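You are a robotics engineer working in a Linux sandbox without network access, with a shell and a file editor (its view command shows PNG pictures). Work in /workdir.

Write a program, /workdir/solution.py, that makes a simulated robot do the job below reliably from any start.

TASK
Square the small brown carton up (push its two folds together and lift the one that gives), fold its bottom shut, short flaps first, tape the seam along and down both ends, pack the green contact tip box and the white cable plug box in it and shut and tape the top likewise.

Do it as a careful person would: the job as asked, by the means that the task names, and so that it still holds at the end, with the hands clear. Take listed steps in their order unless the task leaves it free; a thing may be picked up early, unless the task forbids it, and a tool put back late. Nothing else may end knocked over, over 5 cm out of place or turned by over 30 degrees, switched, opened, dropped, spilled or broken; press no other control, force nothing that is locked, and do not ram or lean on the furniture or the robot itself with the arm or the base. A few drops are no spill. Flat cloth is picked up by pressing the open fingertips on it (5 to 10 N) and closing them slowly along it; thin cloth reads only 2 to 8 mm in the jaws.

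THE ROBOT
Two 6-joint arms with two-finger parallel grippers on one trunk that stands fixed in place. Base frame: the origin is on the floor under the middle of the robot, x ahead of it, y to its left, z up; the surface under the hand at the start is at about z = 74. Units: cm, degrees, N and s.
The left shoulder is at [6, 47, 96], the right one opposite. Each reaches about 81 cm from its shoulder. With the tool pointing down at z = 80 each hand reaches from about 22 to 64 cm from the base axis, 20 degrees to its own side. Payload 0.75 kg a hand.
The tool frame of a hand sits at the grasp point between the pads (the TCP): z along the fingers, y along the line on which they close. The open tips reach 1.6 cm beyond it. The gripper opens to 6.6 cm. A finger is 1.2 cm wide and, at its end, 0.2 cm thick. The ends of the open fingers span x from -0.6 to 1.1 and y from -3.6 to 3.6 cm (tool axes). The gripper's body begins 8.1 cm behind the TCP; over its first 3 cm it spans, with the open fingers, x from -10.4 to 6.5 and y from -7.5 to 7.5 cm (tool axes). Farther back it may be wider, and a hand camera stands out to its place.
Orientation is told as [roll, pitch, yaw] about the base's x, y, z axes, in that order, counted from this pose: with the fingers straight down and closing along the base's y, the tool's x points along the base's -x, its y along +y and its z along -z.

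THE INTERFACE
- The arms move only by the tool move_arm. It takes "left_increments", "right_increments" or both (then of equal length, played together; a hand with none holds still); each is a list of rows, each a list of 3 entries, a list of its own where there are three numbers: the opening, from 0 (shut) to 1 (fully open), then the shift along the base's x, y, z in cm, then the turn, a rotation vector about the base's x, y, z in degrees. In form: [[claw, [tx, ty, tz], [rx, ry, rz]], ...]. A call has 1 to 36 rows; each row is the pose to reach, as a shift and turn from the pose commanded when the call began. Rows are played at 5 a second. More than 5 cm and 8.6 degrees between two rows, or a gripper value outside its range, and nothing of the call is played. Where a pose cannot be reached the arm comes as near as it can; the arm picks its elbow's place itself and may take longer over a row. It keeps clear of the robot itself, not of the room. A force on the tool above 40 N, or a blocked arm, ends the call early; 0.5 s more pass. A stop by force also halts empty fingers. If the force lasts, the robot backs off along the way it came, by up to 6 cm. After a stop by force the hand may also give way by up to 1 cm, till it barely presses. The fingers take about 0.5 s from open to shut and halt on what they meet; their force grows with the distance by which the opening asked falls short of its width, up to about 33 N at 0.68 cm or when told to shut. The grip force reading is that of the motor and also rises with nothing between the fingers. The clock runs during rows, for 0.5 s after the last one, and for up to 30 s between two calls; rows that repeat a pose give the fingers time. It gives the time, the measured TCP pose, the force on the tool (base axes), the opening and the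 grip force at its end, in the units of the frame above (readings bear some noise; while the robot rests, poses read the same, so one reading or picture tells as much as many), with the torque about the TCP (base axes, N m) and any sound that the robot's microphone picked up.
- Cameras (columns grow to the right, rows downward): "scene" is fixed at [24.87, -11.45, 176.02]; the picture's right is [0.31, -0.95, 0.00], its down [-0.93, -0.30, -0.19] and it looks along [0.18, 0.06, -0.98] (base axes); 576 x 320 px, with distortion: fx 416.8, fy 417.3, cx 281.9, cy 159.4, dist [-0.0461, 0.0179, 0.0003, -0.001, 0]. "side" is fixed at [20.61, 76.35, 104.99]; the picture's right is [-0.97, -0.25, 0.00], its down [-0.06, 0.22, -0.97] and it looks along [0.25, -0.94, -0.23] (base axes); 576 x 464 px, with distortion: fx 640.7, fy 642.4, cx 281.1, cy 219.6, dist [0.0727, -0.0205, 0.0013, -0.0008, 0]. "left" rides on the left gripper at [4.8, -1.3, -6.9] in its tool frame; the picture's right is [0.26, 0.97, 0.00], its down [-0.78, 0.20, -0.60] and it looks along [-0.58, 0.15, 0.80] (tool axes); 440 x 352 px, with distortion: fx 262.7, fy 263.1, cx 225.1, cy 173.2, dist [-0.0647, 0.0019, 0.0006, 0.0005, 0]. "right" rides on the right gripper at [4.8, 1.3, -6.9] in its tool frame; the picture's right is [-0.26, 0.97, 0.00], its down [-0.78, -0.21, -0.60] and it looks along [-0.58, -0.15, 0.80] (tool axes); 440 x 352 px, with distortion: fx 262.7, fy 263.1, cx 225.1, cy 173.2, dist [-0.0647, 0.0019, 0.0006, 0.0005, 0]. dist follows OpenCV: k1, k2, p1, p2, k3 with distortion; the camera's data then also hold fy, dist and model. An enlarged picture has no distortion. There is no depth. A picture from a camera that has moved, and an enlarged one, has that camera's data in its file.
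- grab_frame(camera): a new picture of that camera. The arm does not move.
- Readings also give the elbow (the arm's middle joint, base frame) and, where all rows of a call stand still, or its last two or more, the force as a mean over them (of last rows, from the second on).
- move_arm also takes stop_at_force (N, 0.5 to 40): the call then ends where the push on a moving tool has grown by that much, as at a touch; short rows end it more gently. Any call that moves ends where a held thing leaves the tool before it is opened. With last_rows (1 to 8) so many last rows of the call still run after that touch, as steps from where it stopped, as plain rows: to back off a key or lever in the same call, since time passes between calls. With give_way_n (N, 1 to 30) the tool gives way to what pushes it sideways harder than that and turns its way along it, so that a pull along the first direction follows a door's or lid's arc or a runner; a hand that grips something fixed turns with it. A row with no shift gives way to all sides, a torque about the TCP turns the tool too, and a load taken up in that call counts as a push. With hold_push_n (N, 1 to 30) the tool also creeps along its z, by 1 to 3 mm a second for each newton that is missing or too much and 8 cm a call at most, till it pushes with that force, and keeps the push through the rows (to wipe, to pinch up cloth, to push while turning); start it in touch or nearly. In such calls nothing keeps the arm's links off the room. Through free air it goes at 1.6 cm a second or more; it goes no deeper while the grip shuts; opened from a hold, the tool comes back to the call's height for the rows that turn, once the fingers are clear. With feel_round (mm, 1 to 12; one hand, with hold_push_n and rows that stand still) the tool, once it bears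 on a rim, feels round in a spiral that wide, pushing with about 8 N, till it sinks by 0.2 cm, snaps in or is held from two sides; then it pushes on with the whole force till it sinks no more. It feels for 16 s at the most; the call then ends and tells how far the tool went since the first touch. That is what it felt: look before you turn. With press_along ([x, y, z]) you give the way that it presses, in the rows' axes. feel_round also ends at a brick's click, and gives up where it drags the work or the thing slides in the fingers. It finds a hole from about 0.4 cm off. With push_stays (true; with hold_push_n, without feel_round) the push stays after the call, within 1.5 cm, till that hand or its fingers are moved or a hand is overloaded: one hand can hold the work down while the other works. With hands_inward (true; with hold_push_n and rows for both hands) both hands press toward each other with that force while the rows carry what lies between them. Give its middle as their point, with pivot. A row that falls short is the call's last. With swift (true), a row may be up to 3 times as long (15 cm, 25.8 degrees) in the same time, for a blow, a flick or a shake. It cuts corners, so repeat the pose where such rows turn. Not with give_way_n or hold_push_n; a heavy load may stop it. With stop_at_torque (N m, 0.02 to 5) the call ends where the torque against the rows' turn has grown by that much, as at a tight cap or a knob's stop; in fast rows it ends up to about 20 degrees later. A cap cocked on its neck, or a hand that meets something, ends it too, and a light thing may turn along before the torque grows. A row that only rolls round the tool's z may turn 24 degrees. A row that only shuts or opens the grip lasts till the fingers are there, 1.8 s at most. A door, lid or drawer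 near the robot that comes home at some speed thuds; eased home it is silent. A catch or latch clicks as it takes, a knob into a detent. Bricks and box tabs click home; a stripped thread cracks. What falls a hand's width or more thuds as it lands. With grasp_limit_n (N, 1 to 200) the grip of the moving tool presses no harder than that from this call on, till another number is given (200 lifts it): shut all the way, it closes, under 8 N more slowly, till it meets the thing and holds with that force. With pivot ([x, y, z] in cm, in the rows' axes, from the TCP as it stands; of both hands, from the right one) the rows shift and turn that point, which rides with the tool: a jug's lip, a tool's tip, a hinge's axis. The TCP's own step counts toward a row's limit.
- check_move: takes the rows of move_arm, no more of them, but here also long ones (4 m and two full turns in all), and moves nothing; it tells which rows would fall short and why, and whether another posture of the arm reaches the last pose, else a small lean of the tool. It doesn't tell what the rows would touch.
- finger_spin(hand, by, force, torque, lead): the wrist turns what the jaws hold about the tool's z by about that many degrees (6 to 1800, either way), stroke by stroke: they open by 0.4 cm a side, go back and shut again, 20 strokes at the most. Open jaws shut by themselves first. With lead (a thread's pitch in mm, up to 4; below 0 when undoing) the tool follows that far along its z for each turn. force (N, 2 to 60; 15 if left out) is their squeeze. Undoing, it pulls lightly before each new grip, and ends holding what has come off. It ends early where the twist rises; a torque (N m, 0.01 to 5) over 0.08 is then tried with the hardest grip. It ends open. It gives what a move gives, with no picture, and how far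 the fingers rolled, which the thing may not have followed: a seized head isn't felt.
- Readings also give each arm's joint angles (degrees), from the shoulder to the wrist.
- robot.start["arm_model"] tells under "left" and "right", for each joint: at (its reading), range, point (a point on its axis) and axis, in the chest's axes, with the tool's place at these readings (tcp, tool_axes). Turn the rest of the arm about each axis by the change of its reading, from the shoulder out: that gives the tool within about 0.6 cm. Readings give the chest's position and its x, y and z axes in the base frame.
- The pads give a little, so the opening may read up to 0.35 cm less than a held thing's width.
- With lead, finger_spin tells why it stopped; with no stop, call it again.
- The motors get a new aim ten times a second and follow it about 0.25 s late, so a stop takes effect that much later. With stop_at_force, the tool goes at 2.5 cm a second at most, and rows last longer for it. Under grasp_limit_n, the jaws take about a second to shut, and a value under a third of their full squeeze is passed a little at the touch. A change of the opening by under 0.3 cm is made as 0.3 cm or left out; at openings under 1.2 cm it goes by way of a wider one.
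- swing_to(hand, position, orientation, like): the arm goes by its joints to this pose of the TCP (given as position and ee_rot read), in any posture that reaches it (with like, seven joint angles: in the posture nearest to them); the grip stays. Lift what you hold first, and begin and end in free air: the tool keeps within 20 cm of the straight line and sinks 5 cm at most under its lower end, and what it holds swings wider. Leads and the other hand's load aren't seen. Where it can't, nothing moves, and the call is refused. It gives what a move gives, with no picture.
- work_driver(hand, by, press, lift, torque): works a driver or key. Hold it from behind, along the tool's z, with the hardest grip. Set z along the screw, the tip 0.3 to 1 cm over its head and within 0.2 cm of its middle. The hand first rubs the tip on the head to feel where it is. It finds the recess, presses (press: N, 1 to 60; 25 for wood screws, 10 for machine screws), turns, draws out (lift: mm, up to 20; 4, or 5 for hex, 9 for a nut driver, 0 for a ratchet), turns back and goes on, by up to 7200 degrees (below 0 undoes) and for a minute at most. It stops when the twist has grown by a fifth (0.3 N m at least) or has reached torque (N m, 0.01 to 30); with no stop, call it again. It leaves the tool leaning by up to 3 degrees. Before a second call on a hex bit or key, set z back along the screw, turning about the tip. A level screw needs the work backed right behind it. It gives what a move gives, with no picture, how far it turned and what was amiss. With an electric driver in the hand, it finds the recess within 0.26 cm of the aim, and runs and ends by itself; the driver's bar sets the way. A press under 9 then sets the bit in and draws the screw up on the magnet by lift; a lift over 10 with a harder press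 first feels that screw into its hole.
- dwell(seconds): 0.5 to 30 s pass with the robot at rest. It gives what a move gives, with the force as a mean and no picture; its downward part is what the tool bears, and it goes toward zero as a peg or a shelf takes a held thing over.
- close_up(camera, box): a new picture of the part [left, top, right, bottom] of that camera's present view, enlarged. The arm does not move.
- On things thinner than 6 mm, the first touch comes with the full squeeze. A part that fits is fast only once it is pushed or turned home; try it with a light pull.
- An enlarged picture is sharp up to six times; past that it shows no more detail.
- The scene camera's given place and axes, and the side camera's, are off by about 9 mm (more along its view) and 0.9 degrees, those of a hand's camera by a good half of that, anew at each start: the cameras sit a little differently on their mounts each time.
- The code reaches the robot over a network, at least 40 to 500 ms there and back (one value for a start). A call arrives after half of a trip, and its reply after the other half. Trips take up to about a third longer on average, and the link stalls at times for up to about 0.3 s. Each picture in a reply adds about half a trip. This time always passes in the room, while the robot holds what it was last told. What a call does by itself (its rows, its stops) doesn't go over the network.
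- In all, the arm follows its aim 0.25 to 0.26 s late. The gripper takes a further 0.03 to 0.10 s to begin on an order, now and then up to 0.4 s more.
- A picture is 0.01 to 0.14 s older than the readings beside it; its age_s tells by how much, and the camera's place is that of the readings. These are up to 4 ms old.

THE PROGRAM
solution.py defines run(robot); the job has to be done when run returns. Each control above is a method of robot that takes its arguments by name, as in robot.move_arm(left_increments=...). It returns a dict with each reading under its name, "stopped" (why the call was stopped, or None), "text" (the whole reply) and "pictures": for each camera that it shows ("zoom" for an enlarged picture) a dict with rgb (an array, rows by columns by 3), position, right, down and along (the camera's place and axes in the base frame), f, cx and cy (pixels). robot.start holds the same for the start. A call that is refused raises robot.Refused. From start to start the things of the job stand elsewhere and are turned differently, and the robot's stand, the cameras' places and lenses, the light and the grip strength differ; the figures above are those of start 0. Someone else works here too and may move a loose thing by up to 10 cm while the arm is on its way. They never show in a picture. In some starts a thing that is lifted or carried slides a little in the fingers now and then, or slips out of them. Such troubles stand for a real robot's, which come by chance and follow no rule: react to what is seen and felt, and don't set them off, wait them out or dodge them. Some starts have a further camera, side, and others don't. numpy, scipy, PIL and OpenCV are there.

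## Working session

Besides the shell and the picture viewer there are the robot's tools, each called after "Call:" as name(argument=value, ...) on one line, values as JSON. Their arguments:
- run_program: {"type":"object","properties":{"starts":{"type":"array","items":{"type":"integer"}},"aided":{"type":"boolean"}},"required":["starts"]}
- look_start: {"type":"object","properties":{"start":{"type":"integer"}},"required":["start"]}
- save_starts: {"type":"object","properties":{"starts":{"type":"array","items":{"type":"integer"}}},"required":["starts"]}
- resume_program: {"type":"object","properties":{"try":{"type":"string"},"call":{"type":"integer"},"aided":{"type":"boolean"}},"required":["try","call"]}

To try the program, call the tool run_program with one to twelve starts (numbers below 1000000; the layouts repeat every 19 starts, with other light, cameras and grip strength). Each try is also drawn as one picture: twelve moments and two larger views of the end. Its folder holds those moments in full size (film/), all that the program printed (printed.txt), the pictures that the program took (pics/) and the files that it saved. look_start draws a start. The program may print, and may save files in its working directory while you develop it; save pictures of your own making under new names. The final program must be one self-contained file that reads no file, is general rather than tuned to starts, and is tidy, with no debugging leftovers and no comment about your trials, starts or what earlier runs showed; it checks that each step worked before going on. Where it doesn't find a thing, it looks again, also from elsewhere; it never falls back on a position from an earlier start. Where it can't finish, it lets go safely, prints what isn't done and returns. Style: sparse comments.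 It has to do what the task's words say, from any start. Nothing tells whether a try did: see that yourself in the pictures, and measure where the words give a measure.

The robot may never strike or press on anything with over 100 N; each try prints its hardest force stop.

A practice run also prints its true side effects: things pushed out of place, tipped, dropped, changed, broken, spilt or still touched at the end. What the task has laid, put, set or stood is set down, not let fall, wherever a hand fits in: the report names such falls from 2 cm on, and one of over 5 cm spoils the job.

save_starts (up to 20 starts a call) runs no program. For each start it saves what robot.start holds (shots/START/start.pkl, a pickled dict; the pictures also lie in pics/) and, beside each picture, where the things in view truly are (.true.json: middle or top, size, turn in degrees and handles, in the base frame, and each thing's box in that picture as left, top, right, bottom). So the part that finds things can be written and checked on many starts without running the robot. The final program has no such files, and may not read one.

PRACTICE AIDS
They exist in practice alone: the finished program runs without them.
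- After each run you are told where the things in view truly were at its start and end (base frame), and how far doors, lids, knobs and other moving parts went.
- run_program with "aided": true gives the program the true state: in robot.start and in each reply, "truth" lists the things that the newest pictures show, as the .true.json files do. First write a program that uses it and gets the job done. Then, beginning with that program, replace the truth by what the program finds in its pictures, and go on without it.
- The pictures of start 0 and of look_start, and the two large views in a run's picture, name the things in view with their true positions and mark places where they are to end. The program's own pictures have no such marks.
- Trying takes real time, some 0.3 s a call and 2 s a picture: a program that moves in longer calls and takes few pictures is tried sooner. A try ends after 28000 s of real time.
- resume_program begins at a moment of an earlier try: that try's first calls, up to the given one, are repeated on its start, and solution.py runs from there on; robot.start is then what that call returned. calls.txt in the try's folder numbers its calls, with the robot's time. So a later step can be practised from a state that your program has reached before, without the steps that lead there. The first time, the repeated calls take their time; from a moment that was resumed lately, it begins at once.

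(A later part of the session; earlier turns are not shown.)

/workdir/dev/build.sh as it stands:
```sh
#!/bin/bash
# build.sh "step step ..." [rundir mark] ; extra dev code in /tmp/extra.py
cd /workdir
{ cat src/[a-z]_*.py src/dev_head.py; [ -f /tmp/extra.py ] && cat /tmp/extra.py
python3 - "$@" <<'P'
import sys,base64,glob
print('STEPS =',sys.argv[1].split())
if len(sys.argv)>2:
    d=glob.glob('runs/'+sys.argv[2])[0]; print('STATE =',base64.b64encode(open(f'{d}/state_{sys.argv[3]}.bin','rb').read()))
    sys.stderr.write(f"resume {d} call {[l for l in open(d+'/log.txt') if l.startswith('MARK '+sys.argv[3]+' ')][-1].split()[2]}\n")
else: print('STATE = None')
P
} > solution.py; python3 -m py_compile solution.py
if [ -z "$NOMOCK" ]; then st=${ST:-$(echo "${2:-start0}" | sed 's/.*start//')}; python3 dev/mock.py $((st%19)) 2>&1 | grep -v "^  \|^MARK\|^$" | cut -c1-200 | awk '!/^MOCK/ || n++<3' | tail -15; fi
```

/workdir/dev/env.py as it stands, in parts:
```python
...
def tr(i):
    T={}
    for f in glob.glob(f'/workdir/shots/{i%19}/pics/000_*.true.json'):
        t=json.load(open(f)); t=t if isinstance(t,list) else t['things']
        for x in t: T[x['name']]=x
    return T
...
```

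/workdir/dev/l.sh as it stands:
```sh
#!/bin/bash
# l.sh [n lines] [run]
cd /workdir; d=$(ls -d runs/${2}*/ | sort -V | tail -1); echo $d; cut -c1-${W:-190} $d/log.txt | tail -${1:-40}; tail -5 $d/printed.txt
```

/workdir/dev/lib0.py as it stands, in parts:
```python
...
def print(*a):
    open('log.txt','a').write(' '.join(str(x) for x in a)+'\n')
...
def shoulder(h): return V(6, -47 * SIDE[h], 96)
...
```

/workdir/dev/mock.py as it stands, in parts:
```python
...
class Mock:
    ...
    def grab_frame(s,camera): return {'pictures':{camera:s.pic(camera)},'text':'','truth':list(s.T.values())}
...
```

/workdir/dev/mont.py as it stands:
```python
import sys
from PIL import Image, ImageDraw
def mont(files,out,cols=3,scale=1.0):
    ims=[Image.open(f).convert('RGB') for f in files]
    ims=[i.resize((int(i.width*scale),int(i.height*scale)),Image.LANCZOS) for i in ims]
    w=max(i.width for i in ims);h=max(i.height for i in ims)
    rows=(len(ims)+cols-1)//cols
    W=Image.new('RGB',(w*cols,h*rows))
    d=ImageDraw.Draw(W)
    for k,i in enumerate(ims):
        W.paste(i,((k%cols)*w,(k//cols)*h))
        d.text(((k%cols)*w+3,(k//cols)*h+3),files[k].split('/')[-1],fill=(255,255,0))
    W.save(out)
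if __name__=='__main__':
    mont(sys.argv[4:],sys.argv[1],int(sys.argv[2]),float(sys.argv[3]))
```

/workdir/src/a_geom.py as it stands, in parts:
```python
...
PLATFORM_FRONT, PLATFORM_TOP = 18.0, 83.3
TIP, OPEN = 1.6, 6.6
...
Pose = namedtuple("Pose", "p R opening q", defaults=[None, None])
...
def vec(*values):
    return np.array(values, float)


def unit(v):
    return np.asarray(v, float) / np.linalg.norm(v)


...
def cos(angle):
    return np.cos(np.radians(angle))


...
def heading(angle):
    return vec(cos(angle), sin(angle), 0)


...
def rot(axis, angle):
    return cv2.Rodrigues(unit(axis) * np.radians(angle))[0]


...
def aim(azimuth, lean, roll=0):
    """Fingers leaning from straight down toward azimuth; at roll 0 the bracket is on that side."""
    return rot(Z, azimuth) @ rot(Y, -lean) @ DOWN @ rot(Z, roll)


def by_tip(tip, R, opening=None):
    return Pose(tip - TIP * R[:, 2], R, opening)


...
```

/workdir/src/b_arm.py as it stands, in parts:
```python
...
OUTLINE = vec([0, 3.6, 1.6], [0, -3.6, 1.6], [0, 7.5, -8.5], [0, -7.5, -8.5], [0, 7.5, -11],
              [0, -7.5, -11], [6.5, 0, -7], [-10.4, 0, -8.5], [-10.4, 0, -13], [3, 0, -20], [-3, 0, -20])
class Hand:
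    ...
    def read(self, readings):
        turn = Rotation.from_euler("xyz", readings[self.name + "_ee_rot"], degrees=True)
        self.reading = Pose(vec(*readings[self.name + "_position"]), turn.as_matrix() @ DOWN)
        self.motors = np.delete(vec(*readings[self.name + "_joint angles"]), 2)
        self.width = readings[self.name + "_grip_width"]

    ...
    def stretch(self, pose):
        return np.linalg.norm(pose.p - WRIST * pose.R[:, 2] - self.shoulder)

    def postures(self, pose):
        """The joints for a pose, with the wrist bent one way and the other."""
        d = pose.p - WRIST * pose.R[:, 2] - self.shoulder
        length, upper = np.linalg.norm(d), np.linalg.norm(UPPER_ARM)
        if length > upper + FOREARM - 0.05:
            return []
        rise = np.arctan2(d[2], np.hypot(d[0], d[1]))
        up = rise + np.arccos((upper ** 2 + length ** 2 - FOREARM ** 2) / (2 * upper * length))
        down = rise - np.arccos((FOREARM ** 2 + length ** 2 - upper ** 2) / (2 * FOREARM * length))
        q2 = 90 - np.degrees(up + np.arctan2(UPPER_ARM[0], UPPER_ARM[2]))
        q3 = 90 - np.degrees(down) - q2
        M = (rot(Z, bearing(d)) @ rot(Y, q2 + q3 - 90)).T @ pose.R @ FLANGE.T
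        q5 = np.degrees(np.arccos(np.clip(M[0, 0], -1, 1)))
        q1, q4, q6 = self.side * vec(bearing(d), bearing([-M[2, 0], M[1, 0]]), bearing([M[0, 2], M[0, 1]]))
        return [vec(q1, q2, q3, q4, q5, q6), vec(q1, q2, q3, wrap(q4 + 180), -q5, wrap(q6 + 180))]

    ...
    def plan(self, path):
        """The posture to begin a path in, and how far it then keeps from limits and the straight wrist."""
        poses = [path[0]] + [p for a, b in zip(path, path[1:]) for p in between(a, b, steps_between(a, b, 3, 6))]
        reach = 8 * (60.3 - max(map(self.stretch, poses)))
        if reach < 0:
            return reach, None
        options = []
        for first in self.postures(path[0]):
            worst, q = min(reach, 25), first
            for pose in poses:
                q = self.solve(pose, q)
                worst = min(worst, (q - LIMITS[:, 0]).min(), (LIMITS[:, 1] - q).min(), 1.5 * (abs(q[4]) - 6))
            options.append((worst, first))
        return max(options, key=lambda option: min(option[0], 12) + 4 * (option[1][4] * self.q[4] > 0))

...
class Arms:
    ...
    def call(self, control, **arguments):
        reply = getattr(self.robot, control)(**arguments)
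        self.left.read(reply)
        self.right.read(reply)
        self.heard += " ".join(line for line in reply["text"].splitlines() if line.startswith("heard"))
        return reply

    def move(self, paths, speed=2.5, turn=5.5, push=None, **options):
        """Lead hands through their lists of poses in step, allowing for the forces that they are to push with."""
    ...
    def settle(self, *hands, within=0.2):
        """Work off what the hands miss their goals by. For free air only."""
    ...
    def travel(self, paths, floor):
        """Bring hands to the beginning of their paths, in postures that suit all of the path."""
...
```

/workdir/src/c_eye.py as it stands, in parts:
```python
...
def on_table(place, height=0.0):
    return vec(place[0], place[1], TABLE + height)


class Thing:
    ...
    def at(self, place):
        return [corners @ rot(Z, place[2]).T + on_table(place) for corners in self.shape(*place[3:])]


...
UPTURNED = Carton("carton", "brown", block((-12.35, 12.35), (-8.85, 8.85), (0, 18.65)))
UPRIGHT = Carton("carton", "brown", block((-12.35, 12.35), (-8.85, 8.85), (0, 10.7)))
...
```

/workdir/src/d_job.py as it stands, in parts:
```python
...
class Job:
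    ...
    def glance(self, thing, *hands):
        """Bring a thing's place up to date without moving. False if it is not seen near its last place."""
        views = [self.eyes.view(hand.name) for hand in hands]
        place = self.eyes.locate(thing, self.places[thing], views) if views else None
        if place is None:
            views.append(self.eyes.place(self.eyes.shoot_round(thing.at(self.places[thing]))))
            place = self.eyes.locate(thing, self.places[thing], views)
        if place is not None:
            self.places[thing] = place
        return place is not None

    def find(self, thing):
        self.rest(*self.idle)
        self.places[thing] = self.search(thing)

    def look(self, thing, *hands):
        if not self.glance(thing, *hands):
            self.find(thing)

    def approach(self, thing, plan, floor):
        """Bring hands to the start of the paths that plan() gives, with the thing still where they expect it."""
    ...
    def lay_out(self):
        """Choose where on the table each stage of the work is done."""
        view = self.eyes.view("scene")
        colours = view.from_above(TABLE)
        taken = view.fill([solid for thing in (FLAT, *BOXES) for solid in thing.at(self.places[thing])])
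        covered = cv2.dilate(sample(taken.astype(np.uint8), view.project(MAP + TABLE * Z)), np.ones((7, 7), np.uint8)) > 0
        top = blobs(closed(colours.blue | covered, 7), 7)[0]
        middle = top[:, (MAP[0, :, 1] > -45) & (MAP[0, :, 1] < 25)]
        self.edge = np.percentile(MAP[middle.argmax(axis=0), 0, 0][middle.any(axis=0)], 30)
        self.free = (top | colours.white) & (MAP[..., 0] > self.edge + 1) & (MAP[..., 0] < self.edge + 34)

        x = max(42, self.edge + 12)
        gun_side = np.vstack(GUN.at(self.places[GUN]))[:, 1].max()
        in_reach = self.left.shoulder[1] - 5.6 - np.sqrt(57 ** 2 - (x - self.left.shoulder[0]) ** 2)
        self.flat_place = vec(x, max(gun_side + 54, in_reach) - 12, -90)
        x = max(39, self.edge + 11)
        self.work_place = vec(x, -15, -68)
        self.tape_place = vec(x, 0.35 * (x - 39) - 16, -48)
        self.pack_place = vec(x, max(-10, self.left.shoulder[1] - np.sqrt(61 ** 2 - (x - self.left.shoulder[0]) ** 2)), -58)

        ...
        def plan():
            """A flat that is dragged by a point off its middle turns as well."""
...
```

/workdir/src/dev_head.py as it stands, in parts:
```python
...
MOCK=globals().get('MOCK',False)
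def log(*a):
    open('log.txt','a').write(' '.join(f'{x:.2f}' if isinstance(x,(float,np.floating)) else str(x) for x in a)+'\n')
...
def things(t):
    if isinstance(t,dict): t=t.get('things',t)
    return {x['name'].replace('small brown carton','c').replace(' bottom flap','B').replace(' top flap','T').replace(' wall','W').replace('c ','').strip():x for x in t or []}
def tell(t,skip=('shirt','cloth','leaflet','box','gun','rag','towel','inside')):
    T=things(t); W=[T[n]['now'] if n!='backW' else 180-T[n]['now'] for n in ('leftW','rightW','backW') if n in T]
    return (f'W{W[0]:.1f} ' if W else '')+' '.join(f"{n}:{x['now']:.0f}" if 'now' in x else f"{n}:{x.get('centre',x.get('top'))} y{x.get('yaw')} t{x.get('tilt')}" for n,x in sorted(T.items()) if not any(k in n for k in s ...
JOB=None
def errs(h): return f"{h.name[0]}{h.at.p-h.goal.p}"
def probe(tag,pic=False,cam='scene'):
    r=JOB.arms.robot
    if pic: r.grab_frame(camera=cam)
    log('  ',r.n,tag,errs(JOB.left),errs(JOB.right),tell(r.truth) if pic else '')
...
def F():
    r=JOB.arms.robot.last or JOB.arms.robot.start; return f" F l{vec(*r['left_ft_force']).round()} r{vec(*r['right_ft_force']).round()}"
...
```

View /workdir/m1.png

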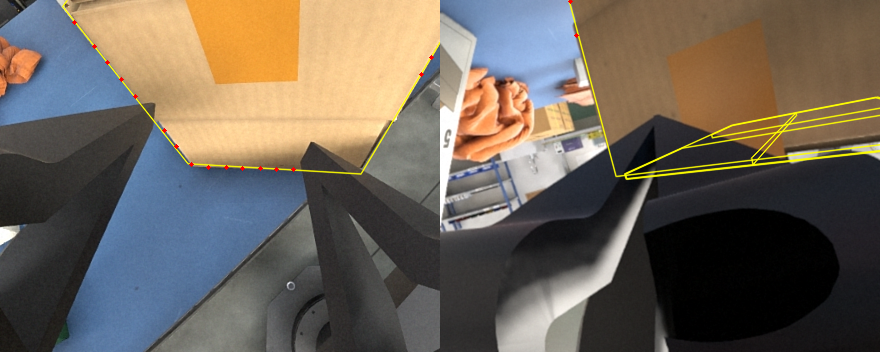

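```bash
cd /workdir; python3 - <<'E'
import re
p='src/b_arm.py'; s=open(p).read()
s=s.replace("""        reach = 8 * (60.3 - max(map(self.stretch, poses)))
""","""        reach = 8 * min(min(60.3 - self.stretch(pose), self.off_platform(pose) - 2.5) for pose in poses)
""")
s=s.replace("""    def postures(self, pose):""","""    def off_platform(self, pose):
        points = pose.p + self.outline @ pose.R.T
        return np.maximum(points[:, 0] - PLATFORM_FRONT, points[:, 2] - PLATFORM_TOP).min()

    def postures(self, pose):""")
open(p,'w').write(s)
p='src/d_job.py'; s=open(p).read()
s=s.replace("""if views else None
        if place is None:""","""if views and thing is not self.carton else None
        if place is None:""")
open(p,'w').write(s)
E
cat > /tmp/f2.py <<'E'
exec(open('/workdir/dev/env.py').read())
def touching(start,end,done,way,roll,pitch,back=0,up=0):
    place=start+(end-start)*done
    R=rot(heading(place[2]),way*(180+roll+180*done))@aim(place[2],90+np.interp(cos(180*done),(-1,0,1),(-32,0,pitch)))
    inward=heading(place[2]); axis=on_table(place,np.interp(done,(0,.15,.7,1),(12.6,16,16,9))+up)
    return Pose(axis-(12.35+back+.85*abs(R[:,0]@inward))*inward-R@vec(.25,0,TIP),R)
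print(HL.off_platform(touching(vec(38.8,-16,-51.3),vec(39,-4,-58),0,1,25,32,1.5,-1.45)))
for x in (38,41,44,49):
    start=vec(x,0.35*(x-39)-16,-48); end=vec(x,max(-10,47-np.sqrt(61**2-(x-6)**2)),-58)
    res=[]
    for way in (1,-1):
        for roll in (-25,-12,0,12,25):
            for pitch in (32,45,55):
                P=[touching(start,end,0,way,roll,pitch,3,2),touching(start,end,0,way,roll,pitch,1.5,-1.5)]+[touching(start,end,d,way,roll,pitch) for d in np.linspace(0,1,13)]; m,q=HL.plan(P)
                res.append((round(m),way,roll,pitch,int(np.sign(q[4])) if q is not None else 0,round(float(min(map(HL.off_platform,P))),1)))
    print(x,end.round(),sorted(res)[::-1][:7])
E
python3 /tmp/f2.py
```

```text
1.0157587077589056
38 [ 38.  -5. -58.] [(-8, -1, 25, 55, 0, 2.0), (-8, -1, 25, 45, 0, 1.4), (-10, -1, 0, 55, 0, 2.0), (-10, -1, 0, 45, 0, 1.4), (-11, 1, -25, 55, 0, 2.4), (-11, -1, 12, 55, 0, 1.1), (-11, -1, 12, 45, 0, 1.1)]
41 [ 41.  -3. -58.] [(5, -1, 25, 55, -1, 3.1), (2, -1, 25, 45, -1, 3.1), (-1, 1, -12, 55, 0, 3.1), (-1, -1, -12, 55, 0, 2.4), (-1, -1, -12, 45, 0, 2.4), (-2, 1, 0, 55, 0, 3.0), (-2, 1, 0, 45, 0, 2.5)]
44 [ 44.  -1. -58.] [(22, -1, 25, 55, -1, 5.4), (12, 1, 0, 45, -1, 4.6), (11, 1, 25, 45, -1, 4.3), (11, 1, 12, 45, -1, 3.9), (11, 1, 12, 32, -1, 4.0), (11, 1, 0, 55, -1, 4.3), (11, 1, 0, 32, -1, 4.0)]
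49 [ 49.   4. -58.] [(25, 1, 25, 32, -1, 5.9), (25, 1, 12, 55, -1, 7.1), (25, -1, 25, 55, -1, 7.9), (24, 1, 25, 45, -1, 5.5), (23, 1, 25, 55, -1, 5.3), (22, 1, 12, 45, -1, 7.1), (22, 1, 12, 32, -1, 7.0)]
```

```bash
cd /workdir; cat > /tmp/lf.py <<'E'
exec(open('/workdir/dev/env.py').read())
E=[27,38,25,36,25,32,27,26,28,33,26,18,27,25,34,26,20,31,27]
for i in range(19):
    T=tr(i); l=T.get('carton leaflet'); g=T.get('red tape gun')
    print(i,E[i],l and (l['centre'],l['size'],l['yaw']),g and g['centre'][:2],[ (k[:12],v['centre'][:2]) for k,v in T.items() if 'carton' not in k and 'box' not in k and 'gun' not in k])
E
python3 /tmp/lf.py
```

```text
0 27 None None [('folded orang', [51.6, 45.8])]
1 38 None None [('folded orang', [61.6, 45.8])]
2 25 None [47.9, -60.8] [('folded orang', [51.6, 40.8])]
3 36 None None [('folded orang', [61.6, 40.8])]
4 25 None None [('folded orang', [51.6, 35.8])]
5 32 None None []
6 27 None None [('folded orang', [51.6, 40.8])]
7 26 None [53.2, -48.1] [('folded orang', [51.6, 50.8])]
8 28 ([78.9, -17.9, 87.3], [42.0, 19.3, 26.5], -104.0) [46.5, -58.0] []
9 33 None None [('folded orang', [56.6, 45.8])]
10 26 None None [('folded orang', [51.6, 40.8])]
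11 18 ([71.0, -21.0, 87.3], [42.0, 19.3, 26.5], -90.0) None []
12 27 None None [('folded orang', [51.0, 36.6])]
13 25 None [48.5, -68.5] [('folded orang', [51.6, 30.8])]
14 34 None [51.3, -61.6] [('folded orang', [56.6, 40.8])]
15 26 ([76.0, -31.0, 87.3], [42.0, 19.3, 26.5], -90.0) None [('folded orang', [51.0, 36.6])]
16 20 None None [('folded orang', [46.6, 35.8])]
17 31 None [52.0, -57.3] []
18 27 None None [('folded orang', [51.6, 40.8])]
```

View /workdir/runs/071_start0/film.png

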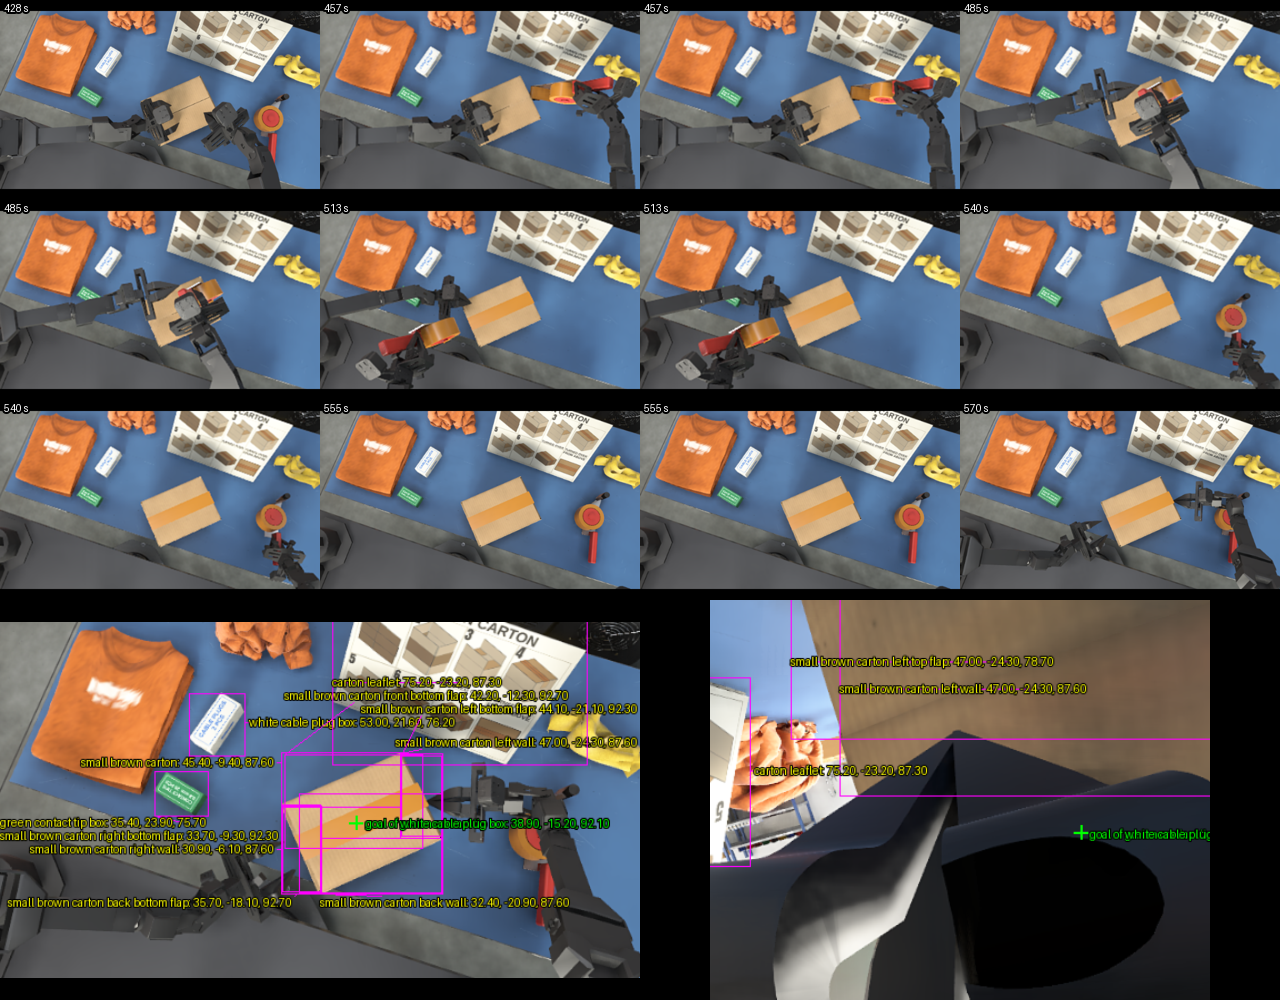

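```bash
cd /workdir; cat >> /tmp/f2.py <<'E'
start=vec(38,-16,-48); end=vec(38,-5,-58)
for roll,pitch in ((25,32),(25,55),(0,55)):
  print([ (round(float(HL.off_platform(p)),1),int(np.argmin(np.maximum((p.p+OUTLINE@p.R.T)[:,0]-18,(p.p+OUTLINE@p.R.T)[:,2]-83.3)))) for p in [touching(start,end,0,1,roll,pitch,1.5,-1.5)]+[touching(start,end,d,1,roll,pitch) for d in np.linspace(0,1,13)]])
E
python3 /tmp/f2.py | tail -3
```

```text
[(0.6, 8), (2.1, 8), (3.9, 8), (3.1, 2), (1.2, 4), (1.5, 4), (4.5, 4), (4.1, 6), (4.0, 6), (5.2, 6), (6.3, 6), (7.0, 6), (5.7, 3), (1.6, 3)]
[(3.8, 7), (5.3, 7), (6.4, 2), (4.7, 2), (1.8, 2), (0.1, 4), (3.6, 4), (4.1, 6), (4.0, 6), (5.2, 6), (6.3, 6), (7.0, 6), (5.7, 3), (1.6, 3)]
[(4.0, 7), (5.5, 7), (6.8, 7), (6.9, 7), (5.3, 7), (2.4, 2), (1.1, 4), (5.2, 4), (5.4, 6), (4.9, 6), (5.5, 6), (6.5, 6), (7.1, 6), (5.3, 3)]
```

```bash
cd /workdir; cat > /tmp/f2.py <<'E'
exec(open('/workdir/dev/env.py').read())
def touching(start,end,done,way,roll,pitch,back=0,up=0):
    place=start+(end-start)*min(3*done,1)
    R=rot(heading(place[2]),way*(180+roll+180*done))@aim(place[2],90+np.interp(cos(180*done),(-1,0,1),(-32,0,pitch)))
    inward=heading(place[2]); axis=on_table(place,np.interp(done,(0,.15,.7,1),(12.6,16,16,9))+up)
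    return Pose(axis-(12.35+back+.85*abs(R[:,0]@inward))*inward-R@vec(.25,0,TIP),R)
for x in (38,41,44,49):
    start=vec(x,0.35*(x-39)-16,-48); xx=max(x,42); end=vec(xx,max(-10,47-np.sqrt(61**2-(xx-6)**2)),-58)
    res=[]
    for way in (1,-1):
        for roll in (-25,-12,0,12,25):
            for pitch in (32,45,55):
                P=[touching(start,end,0,way,roll,pitch,3,3),touching(start,end,0,way,roll,pitch,1.5,-1.5)]+[touching(start,end,d,way,roll,pitch) for d in np.linspace(0,1,13)]+[touching(start,end,1,way,roll,pitch,1,-1.5)]; m,q=HL.plan(P)
                res.append((round(m),way,roll,pitch,int(np.sign(q[4])) if q is not None else 0,round(float(min(map(HL.off_platform,P))),1)))
    print(x,end.round(),sorted(res)[::-1][:6])
E
python3 /tmp/f2.py
```

```text
38 [ 42.  -2. -58.] [(11, 1, 0, 55, -1, 4.0), (10, -1, 25, 55, -1, 3.8), (3, 1, 12, 55, -1, 3.7), (-1, 1, -12, 55, -1, 3.9), (-2, 1, 25, 55, 0, 2.3), (-3, -1, -25, 55, 0, 2.2)]
41 [ 42.  -2. -58.] [(14, -1, 25, 55, -1, 4.2), (11, 1, 0, 55, -1, 4.0), (8, 1, 0, 45, -1, 3.5), (6, 1, 12, 55, -1, 3.7), (5, 1, 12, 45, -1, 3.6), (3, 1, 25, 45, -1, 2.9)]
44 [ 44.  -1. -58.] [(22, -1, 25, 55, -1, 5.9), (17, 1, 12, 55, -1, 4.6), (16, 1, 12, 45, -1, 4.5), (14, 1, 25, 45, -1, 4.3), (14, 1, 0, 55, -1, 6.0), (13, 1, 25, 55, -1, 4.9)]
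49 [ 49.   4. -58.] [(25, 1, 25, 55, -1, 6.9), (25, 1, 25, 45, -1, 7.5), (25, 1, 25, 32, -1, 7.1), (25, 1, 12, 55, -1, 7.1), (25, -1, 25, 55, -1, 9.8), (22, 1, 12, 45, -1, 7.5)]
```

```bash
cd /workdir; cat > src/g_pack.py <<'E'

    # ------------------------------------------------------------ packing

    def at_end_wall(self, hand, roll, done, back=0.0, up=0.0):
        """Fingertips on the hand's own end wall, when so much of the carton's half turn is done."""
        start = self.places[UPTURNED][:3]
        place = start + (self.pack_place - start) * min(3 * done, 1)
        inward = hand.side * -heading(place[2])
        if hand is self.left:
            pitch = np.interp(cos(180 * done), (-1, 0, 1), (-32, 0, 50))
            R = rot(inward, np.interp(done, (0, 1), roll)) @ aim(place[2], 90 + pitch)
        else:
            R = aim(place[2] + 152, 66)
        axis = on_table(place, np.interp(done, (0, 0.1, 0.2, 0.7, 0.95, 1), (11.15, 14, 16, 16, 10, 7.4)) + up)
        contact = axis - (12.35 + back + 0.85 * abs(R[:, 0] @ inward)) * inward
        return Pose(contact - R @ vec(0.25, 0, TIP), R, 6.0 if hand is self.left else 0)

    def turn_upright(self):
        """Clamp the end walls and roll the carton over: the left fingertips turn it, the right ones are the pivot."""
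        hands, stages = (self.left, self.right), np.linspace(0, 1, 21)

        def path(hand, roll):
            return [self.at_end_wall(hand, roll, *step) for step in [(0, 4, 4)] + [(done,) for done in stages]]

        def clamp(part):
            along = heading(np.interp(part[-1], (0, 0.4), (self.places[UPTURNED][2], self.pack_place[2])))
            self.arms.move({hand: [self.at_end_wall(hand, roll, done) for done in part] for hand in hands}, 1.2, 5,
                           push={hand: (-hand.side * 10 * along, TIP * Z) for hand in hands})
            probe(f"clamp {part[-1]:.2f}" + F(), True, 'side')

        self.look(UPTURNED)
        roll = max(((180, 360), (192, 372), (155, -25)), key=lambda roll: self.left.plan(path(self.left, roll))[0])
        self.approach(UPTURNED, lambda: {hand: path(hand, roll) for hand in hands}, self.floor)
        self.arms.move({hand: self.at_end_wall(hand, roll, 0, 1.8) for hand in hands})
        self.arms.settle(*hands)
        probe(f"ready {roll}", True, 'side')
        self.places[UPTURNED][:2] += 0.8 * heading(self.places[UPTURNED][2])[:2]
        self.arms.move({self.left: self.at_end_wall(self.left, roll, 0)}, 0.8)
        clamp([0, 0])
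        for part in np.array_split(stages, 5):
            clamp(part)
        self.arms.move({hand: [self.at_end_wall(hand, roll, 1, *away) for away in ((0.5, 0), (4, 2))] for hand in hands}, 1.0)
        probe("let go", True, 'side')
        self.carton, self.floor = UPRIGHT, 96
        self.places[UPRIGHT] = vec(*self.pack_place, 0, 0, 0, 0)
        self.find(UPRIGHT)
E
python3 - <<'E'
p='/workdir/src/d_job.py'; s=open(p).read()
s=s.replace("""        self.pack_place = vec(x, max(-10, self.left.shoulder[1] - np.sqrt(61 ** 2 - (x - self.left.shoulder[0]) ** 2)), -58)""","""        x = max(42, x)
        self.pack_place = vec(x, self.left.shoulder[1] - np.sqrt(61 ** 2 - (x - self.left.shoulder[0]) ** 2), -58)""")
open(p,'w').write(s)
E
cat > /tmp/extra.py <<'E'
def fix(): JOB.pack_place=vec(42,-2.2,-58)
E
dev/build.sh "fix turn_upright" 070_start0 put_gun_back
```

```text
== 0 rows 311resume runs/070_start0 call 324
```

Call:
resume_program(try="070_start0", call=324, aided=true)

```text
start 0: the program ran to its end; ended at 606 s after 31 calls; force stops 0; side effects: none; picture: runs/072_start0/film.png
truly, at the start (base frame, cm): small brown carton middle [46.1, -7.1, 74.2], turned -90.0 degrees; green contact tip box middle [40.8, 17.8, 75.7], turned 77.0 degrees; small brown carton inside top [41.7, -7.1, 82.8], turned -90.0 degrees; white cable plug box middle [56.5, 21.0, 76.2], turned -20.0 degrees; small brown carton left bottom flap middle [37.1, -3.7, 74.9], turned to 0.0 degrees (shut 90.0, open 0.0); small brown carton left wall middle [46.1, -3.6, 74.9], turned to 2.0 degrees (shut 90.0, open 0.0); small brown carton front bottom flap middle [36.8, -7.2, 74.2], turned to 0.0 degrees (shut 90.0, open 0.0); small brown carton back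 bottom flap middle [36.9, -24.2, 75.2], turned to 0.0 degrees (shut 90.0, open 0.0); small brown carton left top flap middle [55.1, -3.5, 74.9], turned to 0.0 degrees (shut 90.0, open 0.0); folded orange t-shirt middle [51.0, 46.6, 76.9], turned -89.0 degrees; folded orange t-shirt middle [51.6, 45.8, 74.9], turned -91.0 degrees; small brown carton back wall middle [46.3, -24.1, 75.2], turned to 178.0 degrees (shut 90.0, open 0.0); small brown carton front top flap middle [55.5, -7.1, 74.2], turned to 0.0 degrees (shut 90.0, open 0.0)
truly, at the end (base frame, cm): small brown carton middle [38.5, -3.4, 87.6], turned 133.0 degrees; green contact tip box middle [35.4, 23.9, 75.7], turned 77.0 degrees; small brown carton inside top [32.2, -9.3, 92.1], turned 133.0 degrees; white cable plug box middle [53.0, 21.6, 76.2], turned -14.0 degrees; red tape gun middle [46.9, -54.6, 76.9], turned 9.0 degrees; folded orange t-shirt middle [51.0, 46.6, 76.9], turned -89.0 degrees
truly, parts that move: small brown carton left bottom flap turns from 90 (shut) to 0 (open) degrees: 0 at the start, 0 to 90 on the way, 89.9 at the end; small brown carton left wall turns from 90 (shut) to 0 (open) degrees: 2 at the start, 2 to 89.9 on the way, 89.9 at the end; small brown carton front bottom flap turns from 90 (shut) to 0 (open) degrees: 0 at the start, 0 to 90.3 on the way, 90.2 at the end; small brown carton back bottom flap turns from 90 (shut) to 0 (open) degrees: 0 at the start, 0 to 90.2 on the way, 90.1 at the end; small brown carton left top flap turns from 90 (shut) to 0 (open) degrees: 0 at the start, 0 to 0 on the way, 0 at the end; small brown carton back wall turns from 90 (shut) to 0 (open) degrees: 178 at the start, 90.1 to 178 on the way, 90.1 at the end; small brown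 carton front top flap turns from 90 (shut) to 0 (open) degrees: 0 at the start, 0 to 0.7 on the way, 0.4 at the end; small brown carton right wall turns from 90 (shut) to 0 (open) degrees: 89.9 at the start, 89.9 to 89.9 on the way, 89.9 at the end
```

```bash
cd /workdir; W=250 dev/l.sh 30; d=$(ls -d runs/*/ | sort -V | tail -1); python3 dev/mont.py m1.png 4 0.55 $(ls $d/pics/*side.png | tail -8)
```

```text
runs/072_start0/
MARK fix 324
  see 325 carto 1 [ 38.8 -15.4 -48.9   0.3  90.   90.   90. ] [-0.1 -0.4  0.1]
  see 331 carto 3 [ 38.8 -15.5 -48.9   0.4  90.   90.   90. ] [-0.  -0.4  0.1]
   335 ready (155, -25) l[-0.11  0.25 -0.38] r[-0.15 -0.12 -0.1 ] W89.9 backB:90 c:[45.4, -9.4, 87.6] y131.0 t90 frontB:90 leftB:90 rightB:90
   338 clamp 0.00 F l[-9. 12.  2.] r[14. -7. -3.] l[ 0.28 -0.16  0.29] r[-0.29 -0.02 -0.48] W89.9 backB:90 c:[45.9, -10.0, 87.7] y132.0 t90 frontB:90 leftB:90 rightB:90
   340 clamp 0.20 F l[ 2. -2.  2.] r[ 0. -1. -3.] l[ 0.4  -0.14  0.49] r[-0.85  0.94 -0.62] W89.9 backB:90 c:[40.9, -6.3, 87.6] y122.0 t90 frontB:90 leftB:90 rightB:90
   342 clamp 0.40 F l[ 2. -1.  2.] r[-1. -2.  1.] l[-0.04 -0.38  0.39] r[-0.91  1.09 -0.03] W89.9 backB:90 c:[38.9, -3.5, 87.6] y133.0 t90 frontB:90 leftB:90 rightB:90
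   344 clamp 0.60 F l[ 3. -3. -5.] r[-2. -1.  1.] l[-0.14 -0.53  0.57] r[-0.95  1.16 -0.14] W89.9 backB:90 c:[38.9, -3.5, 87.6] y133.0 t90 frontB:90 leftB:90 rightB:90
   346 clamp 0.80 F l[-3.  3. -0.] r[ 2. -0.  3.] l[ 0.18 -0.71  1.23] r[-1.22  1.14 -0.19] W89.9 backB:90 c:[38.7, -3.4, 87.6] y133.0 t90 frontB:90 leftB:90 rightB:90
   348 clamp 1.00 F l[-4.  2.  2.] r[-6. -2.  3.] l[ 0.45 -0.64  1.21] r[-1.12  1.17 -0.29] W89.9 backB:90 c:[38.5, -3.4, 87.6] y133.0 t90 frontB:90 leftB:90 rightB:90
   350 let go l[-0.44  0.08 -0.13] r[ 0.05 -0.35 -0.56] W89.9 backB:90 c:[38.5, -3.4, 87.6] y133.0 t90 frontB:90 leftB:90 rightB:90
  see 355 carto 2 [ 32.3  -9.4 -47.    0.1   1.8  -2.1   0.6] [ 0.1 -0.1  0. ]
MARK turn_upright 355
```

View /workdir/m1.png

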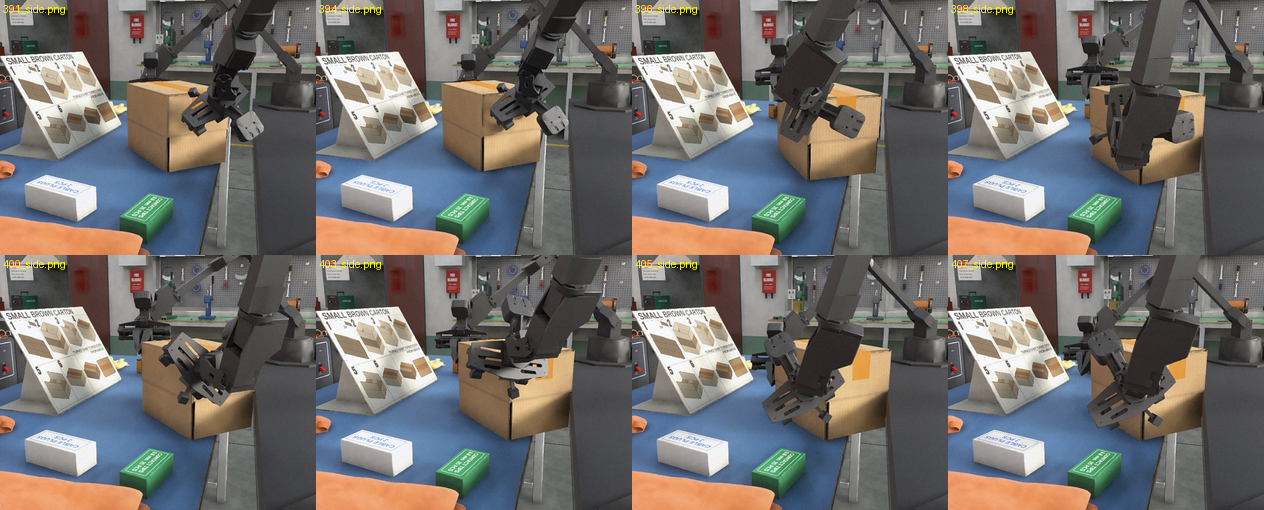

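```bash
cd /workdir; python3 - <<'E'
p='/workdir/src/g_pack.py'; s=open(p).read()
s=s.replace("* min(3 * done, 1)","* np.interp(done, (0.1, 0.4), (0, 1))").replace("np.interp(part[-1], (0, 0.4),","np.interp(part[-1], (0.1, 0.4),")
s=s.replace("-hand.side * 10 * along","-hand.side * 18 * along").replace("np.array_split(stages, 5)","np.split(stages, (2, 3, 5, 7, 9, 12, 15, 18))")
s=s.replace("""probe(f"clamp {part[-1]:.2f}" + F(), True, 'side')""","""cshow(f"clamp {part[-1]:.2f}")""")
open(p,'w').write(s)
E
cat >> /tmp/extra.py <<'E'
def cshow(tag):
    r=JOB.arms.robot; f=F(); r.grab_frame(camera='side'); T=things(r.truth)
    if MOCK: return
    g=lambda n: vec(*T[n]['centre']) if n in T else None
    L,Rr=g('rightW'),g('leftW'); o=[]
    if L is None or Rr is None: log('  ',r.n,tag,errs(JOB.left),errs(JOB.right),f,tell(r.truth)); return
    ex=unit(Rr-L); m=(L+Rr)/2; ey=g('frontW') if 'frontW' in T else g('c'); ey=unit(ey-m) if ey is not None else unit(m-g('backW')); M=np.column_stack([ex,ey,np.cross(ex,ey)])
    tips=[JOB.left.at.p+JOB.left.at.R@vec(.25,k*3.1,TIP) for k in (1,-1)]+[JOB.right.at.p+JOB.right.at.R@vec(.25,0,TIP)]
    log('  ',r.n,tag,errs(JOB.left),errs(JOB.right),f,'tips',*[((t-m)@M).round(1) for t in tips],'roll',round(np.degrees(np.arctan2(ey[2],np.cross(Z,ex)@ey))),'z',m[2].round(1))
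E
dev/build.sh "fix turn_upright" 070_start0 put_gun_back
```

```text
== 0 rows 309resume runs/070_start0 call 324
```

Call:
resume_program(try="070_start0", call=324, aided=true)

```text
start 0: the program ran to its end; ended at 609 s after 39 calls; force stops 0; side effects: none; picture: runs/073_start0/film.png
truly, at the start (base frame, cm): small brown carton middle [46.1, -7.1, 74.2], turned -90.0 degrees; green contact tip box middle [40.8, 17.8, 75.7], turned 77.0 degrees; small brown carton inside top [41.7, -7.1, 82.8], turned -90.0 degrees; white cable plug box middle [56.5, 21.0, 76.2], turned -20.0 degrees; small brown carton left bottom flap middle [37.1, -3.7, 74.9], turned to 0.0 degrees (shut 90.0, open 0.0); small brown carton left wall middle [46.1, -3.6, 74.9], turned to 2.0 degrees (shut 90.0, open 0.0); small brown carton front bottom flap middle [36.8, -7.2, 74.2], turned to 0.0 degrees (shut 90.0, open 0.0); small brown carton back bottom flap middle [36.9, -24.2, 75.2], turned to 0.0 degrees (shut 90.0, open 0.0); small brown carton left top flap middle [55.1, -3.5, 74.9], turned to 0.0 degrees (shut 90.0, open 0.0); folded orange t-shirt middle [51.0, 46.6, 76.9], turned -89.0 degrees; folded orange t-shirt middle [51.6, 45.8, 74.9], turned -91.0 degrees; small brown carton back wall middle [46.3, -24.1, 75.2], turned to 178.0 degrees (shut 90.0, open 0.0); small brown carton front top flap middle [55.5, -7.1, 74.2], turned to 0.0 degrees (shut 90.0, open 0.0)
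truly, at the end (base frame, cm): small brown carton middle [43.0, -0.8, 87.6], turned 131.0 degrees; green contact tip box middle [35.4, 23.9, 75.7], turned 77.0 degrees; small brown carton inside top [36.5, -6.5, 92.1], turned 131.0 degrees; white cable plug box middle [53.0, 21.6, 76.2], turned -14.0 degrees; red tape gun middle [46.9, -54.6, 76.9], turned 9.0 degrees; folded orange t-shirt middle [51.0, 46.6, 76.9], turned -89.0 degrees
truly, parts that move: small brown carton left bottom flap turns from 90 (shut) to 0 (open) degrees: 0 at the start, 0 to 90 on the way, 89.9 at the end; small brown carton left wall turns from 90 (shut) to 0 (open) degrees: 2 at the start, 2 to 89.9 on the way, 89.9 at the end; small brown carton front bottom flap turns from 90 (shut) to 0 (open) degrees: 0 at the start, 0 to 90.3 on the way, 90.2 at the end; small brown carton back bottom flap turns from 90 (shut) to 0 (open) degrees: 0 at the start, 0 to 90.2 on the way, 90 at the end; small brown carton left top flap turns from 90 (shut) to 0 (open) degrees: 0 at the start, 0 to 0.4 on the way, 0.4 at the end; small brown carton back wall turns from 90 (shut) to 0 (open) degrees: 178 at the start, 90.1 to 178 on the way, 90.1 at the end; small brown carton front top flap turns from 90 (shut) to 0 (open) degrees: 0 at the start, -1.5 to 5.5 on the way, 1.4 at the end; small brown carton right wall turns from 90 (shut) to 0 (open) degrees: 89.9 at the start, 89.9 to 89.9 on the way, 89.9 at the end
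```

```bash
cd /workdir; W=250 dev/l.sh 14; d=$(ls -d runs/*/ | sort -V | tail -1); python3 dev/mont.py m1.png 4 0.55 $(ls $d/pics/*side.png | tail -8)
```

```text
runs/073_start0/
   335 ready (155, -25) l[ 0.06 -0.04  0.05] r[-0.27  0.14 -0.46] W89.9 backB:90 c:[45.4, -9.4, 87.6] y131.0 t90 frontB:90 leftB:90 rightB:90
   338 clamp 0.00 l[ 0.17 -0.44  0.72] r[-0.36 -0.23 -0.87]  F l[-16.  20.   3.] r[ 22. -16.  -4.] tips [-12.4  -3.6  -1.2] [-12.4   2.   -3.9] [12.8 -0.6 -3.3] roll 0 z 88.00
   340 clamp 0.05 l[ 0.01 -0.53  0.94] r[-0.75 -0.45 -1.35]  F l[-8.  8. -1.] r[ 17. -16.  -6.] tips [-12.5  -4.   -0.8] [-12.4   1.5  -3.7] [12.7 -0.6 -3.3] roll -6 z 89.00
   342 clamp 0.10 l[-0.04 -0.53  0.71] r[-0.76 -0.45 -1.16]  F l[-10.   9.  -2.] r[ 16. -16.  -5.] tips [-12.4  -2.5   2.3] [-12.4   1.9  -2. ] [12.7  0.2 -1. ] roll 2 z 88.20
   344 clamp 0.20 l[ 0.63 -0.13  0.38] r[-0.54 -0.17 -0.7 ]  F l[-4.  7. -5.] r[ 16. -13.  -2.] tips [-11.7   1.5   5.6] [-12.3   4.4   0.1] [12.8  4.5  0.4] roll 1 z 88.20
   346 clamp 0.30 l[ 0.43 -0.28  0.75] r[-0.21 -0.11 -0.26]  F l[-7. 11.  3.] r[  4. -15.   1.] tips [-11.6   3.4   6.4] [-12.2   4.4   0.3] [12.7  5.  -0.2] roll 1 z 88.60
   348 clamp 0.40 l[ 0.16 -0.42  0.7 ] r[ 0.01 -0.01  0.26]  F l[-6.  9.  4.] r[  3. -16.   4.] tips [-10.9   5.1   6.4] [-12.1   4.4   0.4] [12.7  5.3 -2. ] roll 0 z 89.80
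   350 clamp 0.55 l[-0.12 -0.67  0.42] r[0.06 0.08 0.13]  F l[-6.  9. -6.] r[  6. -15.   3.] tips [-10.9   7.7   5.6] [-11.9   4.3   0.6] [12.7  5.2 -1.4] roll 1 z 89.30
   352 clamp 0.70 l[-0.39 -1.06  0.66] r[0.18 0.07 0.04]  F l[-10.  13.  -7.] r[  6. -14.   2.] tips [-10.8   7.8   5.4] [-12.1   4.3   0.5] [12.8  5.5 -1.5] roll -25 z 92.00
   354 clamp 0.85 l[-0.2  -1.05  1.27] r[-0.15 -0.05 -0.11]  F l[-16.  18.   3.] r[  9. -14.   3.] tips [-10.9  11.5  -0.3] [-12.1   5.5  -0.7] [12.8  5.1 -1.3] roll 0 z 87.90
   356 clamp 1.00 l[ 0.15 -1.24  1.78] r[0.41 0.15 0.81]  F l[-14.  15.   5.] r[  4. -14.  10.] tips [-10.7  11.   -7. ] [-12.1   5.4  -4.6] [12.8  5.5 -5.3] roll 0 z 88.40
   358 let go l[-0.26 -0.11  0.08] r[-0.16 -0.33 -0.71] W89.9 backB:90 c:[43.0, -0.8, 87.6] y131.0 t90 frontB:90 leftB:90 rightB:90
  see 363 carto 2 [ 36.2  -6.8 -49.2   0.7  -0.7   0.4   0.1] [-0.2 -0.3 -0.2]
MARK turn_upright 363
```

```bash
cd /workdir; cat >> /tmp/extra.py <<'E'
def exp(cases):
    J=JOB; A=J.arms; L,R=J.left,J.right
    for roll,lean,sw,rl,force in cases:
        J.look(UPTURNED); P=J.places[UPTURNED]; ax=heading(P[2])
        def pose(h,back,up):
            Rm=aim(P[2],lean,roll) if h is L else aim(P[2]+180-sw,rl)
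            return by_tip(on_table(P,12+up)+h.side*(12.35+back)*ax,Rm,6 if h is L else 0)
        A.travel({h:[pose(h,4,4),pose(h,0,0)] for h in (L,R)},95)
        A.move({h:pose(h,1.5,0) for h in (L,R)}); A.settle(L,R)
        push={h:(-h.side*force*ax,TIP*Z) for h in (L,R)}
        log('case',roll,lean,sw,rl,force)
        A.move({h:[pose(h,0,0)]*2 for h in (L,R)},1.2,push=push); cshow('clamp')
        A.move({h:[pose(h,0,3.5)]*2 for h in (L,R)},1.2,push=push); cshow('lift')
        A.call('dwell',seconds=3); cshow('held')
        A.move({h:[pose(h,0,0)]*2 for h in (L,R)},1.2,push=push)
        A.move({h:[pose(h,3,0),pose(h,4,4)] for h in (L,R)},1.2)
E
dev/build.sh "exp([(0,72,28,66,14),(0,58,10,75,14),(180,40,28,66,14)])" 070_start0 put_gun_back
```

```text
case 0 72 28 66 14
case 0 58 10 75 14
case 180 40 28 66 14
== 0 rows 368resume runs/070_start0 call 324
```

Call:
resume_program(try="070_start0", call=324, aided=true)

```text
start 0: the program ran to its end; ended at 619 s after 40 calls; force stops 0; side effects: none; picture: runs/074_start0/film.png
truly, at the start (base frame, cm): small brown carton middle [46.1, -7.1, 74.2], turned -90.0 degrees; green contact tip box middle [40.8, 17.8, 75.7], turned 77.0 degrees; small brown carton inside top [41.7, -7.1, 82.8], turned -90.0 degrees; white cable plug box middle [56.5, 21.0, 76.2], turned -20.0 degrees; small brown carton left bottom flap middle [37.1, -3.7, 74.9], turned to 0.0 degrees (shut 90.0, open 0.0); small brown carton left wall middle [46.1, -3.6, 74.9], turned to 2.0 degrees (shut 90.0, open 0.0); small brown carton front bottom flap middle [36.8, -7.2, 74.2], turned to 0.0 degrees (shut 90.0, open 0.0); small brown carton back bottom flap middle [36.9, -24.2, 75.2], turned to 0.0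 degrees (shut 90.0, open 0.0); small brown carton left top flap middle [55.1, -3.5, 74.9], turned to 0.0 degrees (shut 90.0, open 0.0); folded orange t-shirt middle [51.0, 46.6, 76.9], turned -89.0 degrees; folded orange t-shirt middle [51.6, 45.8, 74.9], turned -91.0 degrees; small brown carton back wall middle [46.3, -24.1, 75.2], turned to 178.0 degrees (shut 90.0, open 0.0); small brown carton front top flap middle [55.5, -7.1, 74.2], turned to 0.0 degrees (shut 90.0, open 0.0)
truly, at the end (base frame, cm): small brown carton middle [44.7, -10.3, 87.6], turned 132.0 degrees; green contact tip box middle [35.4, 23.9, 75.7], turned 77.0 degrees; small brown carton inside top [38.3, -16.2, 92.1], turned 132.0 degrees; white cable plug box middle [53.0, 21.6, 76.2], turned -14.0 degrees; small brown carton left wall middle [46.5, -25.2, 87.6], turned to 89.9 degrees (shut 90.0, open 0.0); small brown carton right wall middle [30.1, -7.2, 87.6], turned to 89.9 degrees (shut 90.0, open 0.0); small brown carton left bottom flap middle [43.6, -22.0, 92.3], turned to 89.9 degrees (shut 90.0, open 0.0); small brown carton right bottom flap middle [33.0, -10.4, 92.3], turned to 89.9 degrees (shut 90.0, open 0.0); small brown carton left top flap middle [46.5, -25.2, 78.7], turned to 0.0 degrees (shut 90.0, open 0.0); small brown carton right top flap middle [30.1, -7.2, 78.7], turned to -0.0 degrees (shut 90.0, open 0.0); small brown carton back bottom flap middle [35.1, -19.1, 92.7], turned to 90.0 degrees (shut 90.0, open 0.0); small brown carton front bottom flap middle [41.5, -13.2, 92.7], turned to 90.2 degrees (shut 90.0, open 0.0); small brown carton back wall middle [31.9, -22.0, 87.6], turned to 90.1 degrees (shut 90.0, open 0.0); small brown carton back top flap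 middle [31.9, -22.0, 78.3], turned to 1.3 degrees (shut 90.0, open 0.0); small brown carton front top flap middle [44.7, -10.3, 78.3], turned to 0.4 degrees (shut 90.0, open 0.0); carton leaflet middle [75.2, -23.2, 87.3], turned -93.0 degrees
truly, parts that move: small brown carton left bottom flap turns from 90 (shut) to 0 (open) degrees: 0 at the start, 0 to 90 on the way, 89.9 at the end; small brown carton left wall turns from 90 (shut) to 0 (open) degrees: 2 at the start, 2 to 89.9 on the way, 89.9 at the end; small brown carton front bottom flap turns from 90 (shut) to 0 (open) degrees: 0 at the start, 0 to 90.3 on the way, 90.2 at the end; small brown carton back bottom flap turns from 90 (shut) to 0 (open) degrees: 0 at the start, 0 to 90.2 on the way, 90 at the end; small brown carton left top flap turns from 90 (shut) to 0 (open) degrees: 0 at the start, 0 to 0 on the way, 0 at the end; small brown carton back wall turns from 90 (shut) to 0 (open) degrees: 178 at the start, 90.1 to 178 on the way, 90.1 at the end; small brown carton front top flap turns from 90 (shut) to 0 (open) degrees: 0 at the start, 0 to 0.7 on the way, 0.4 at the end; small brown carton right bottom flap turns from 90 (shut) to 0 (open) degrees: 90 at the start, 89.9 to 90 on the way, 89.9 at the end
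```

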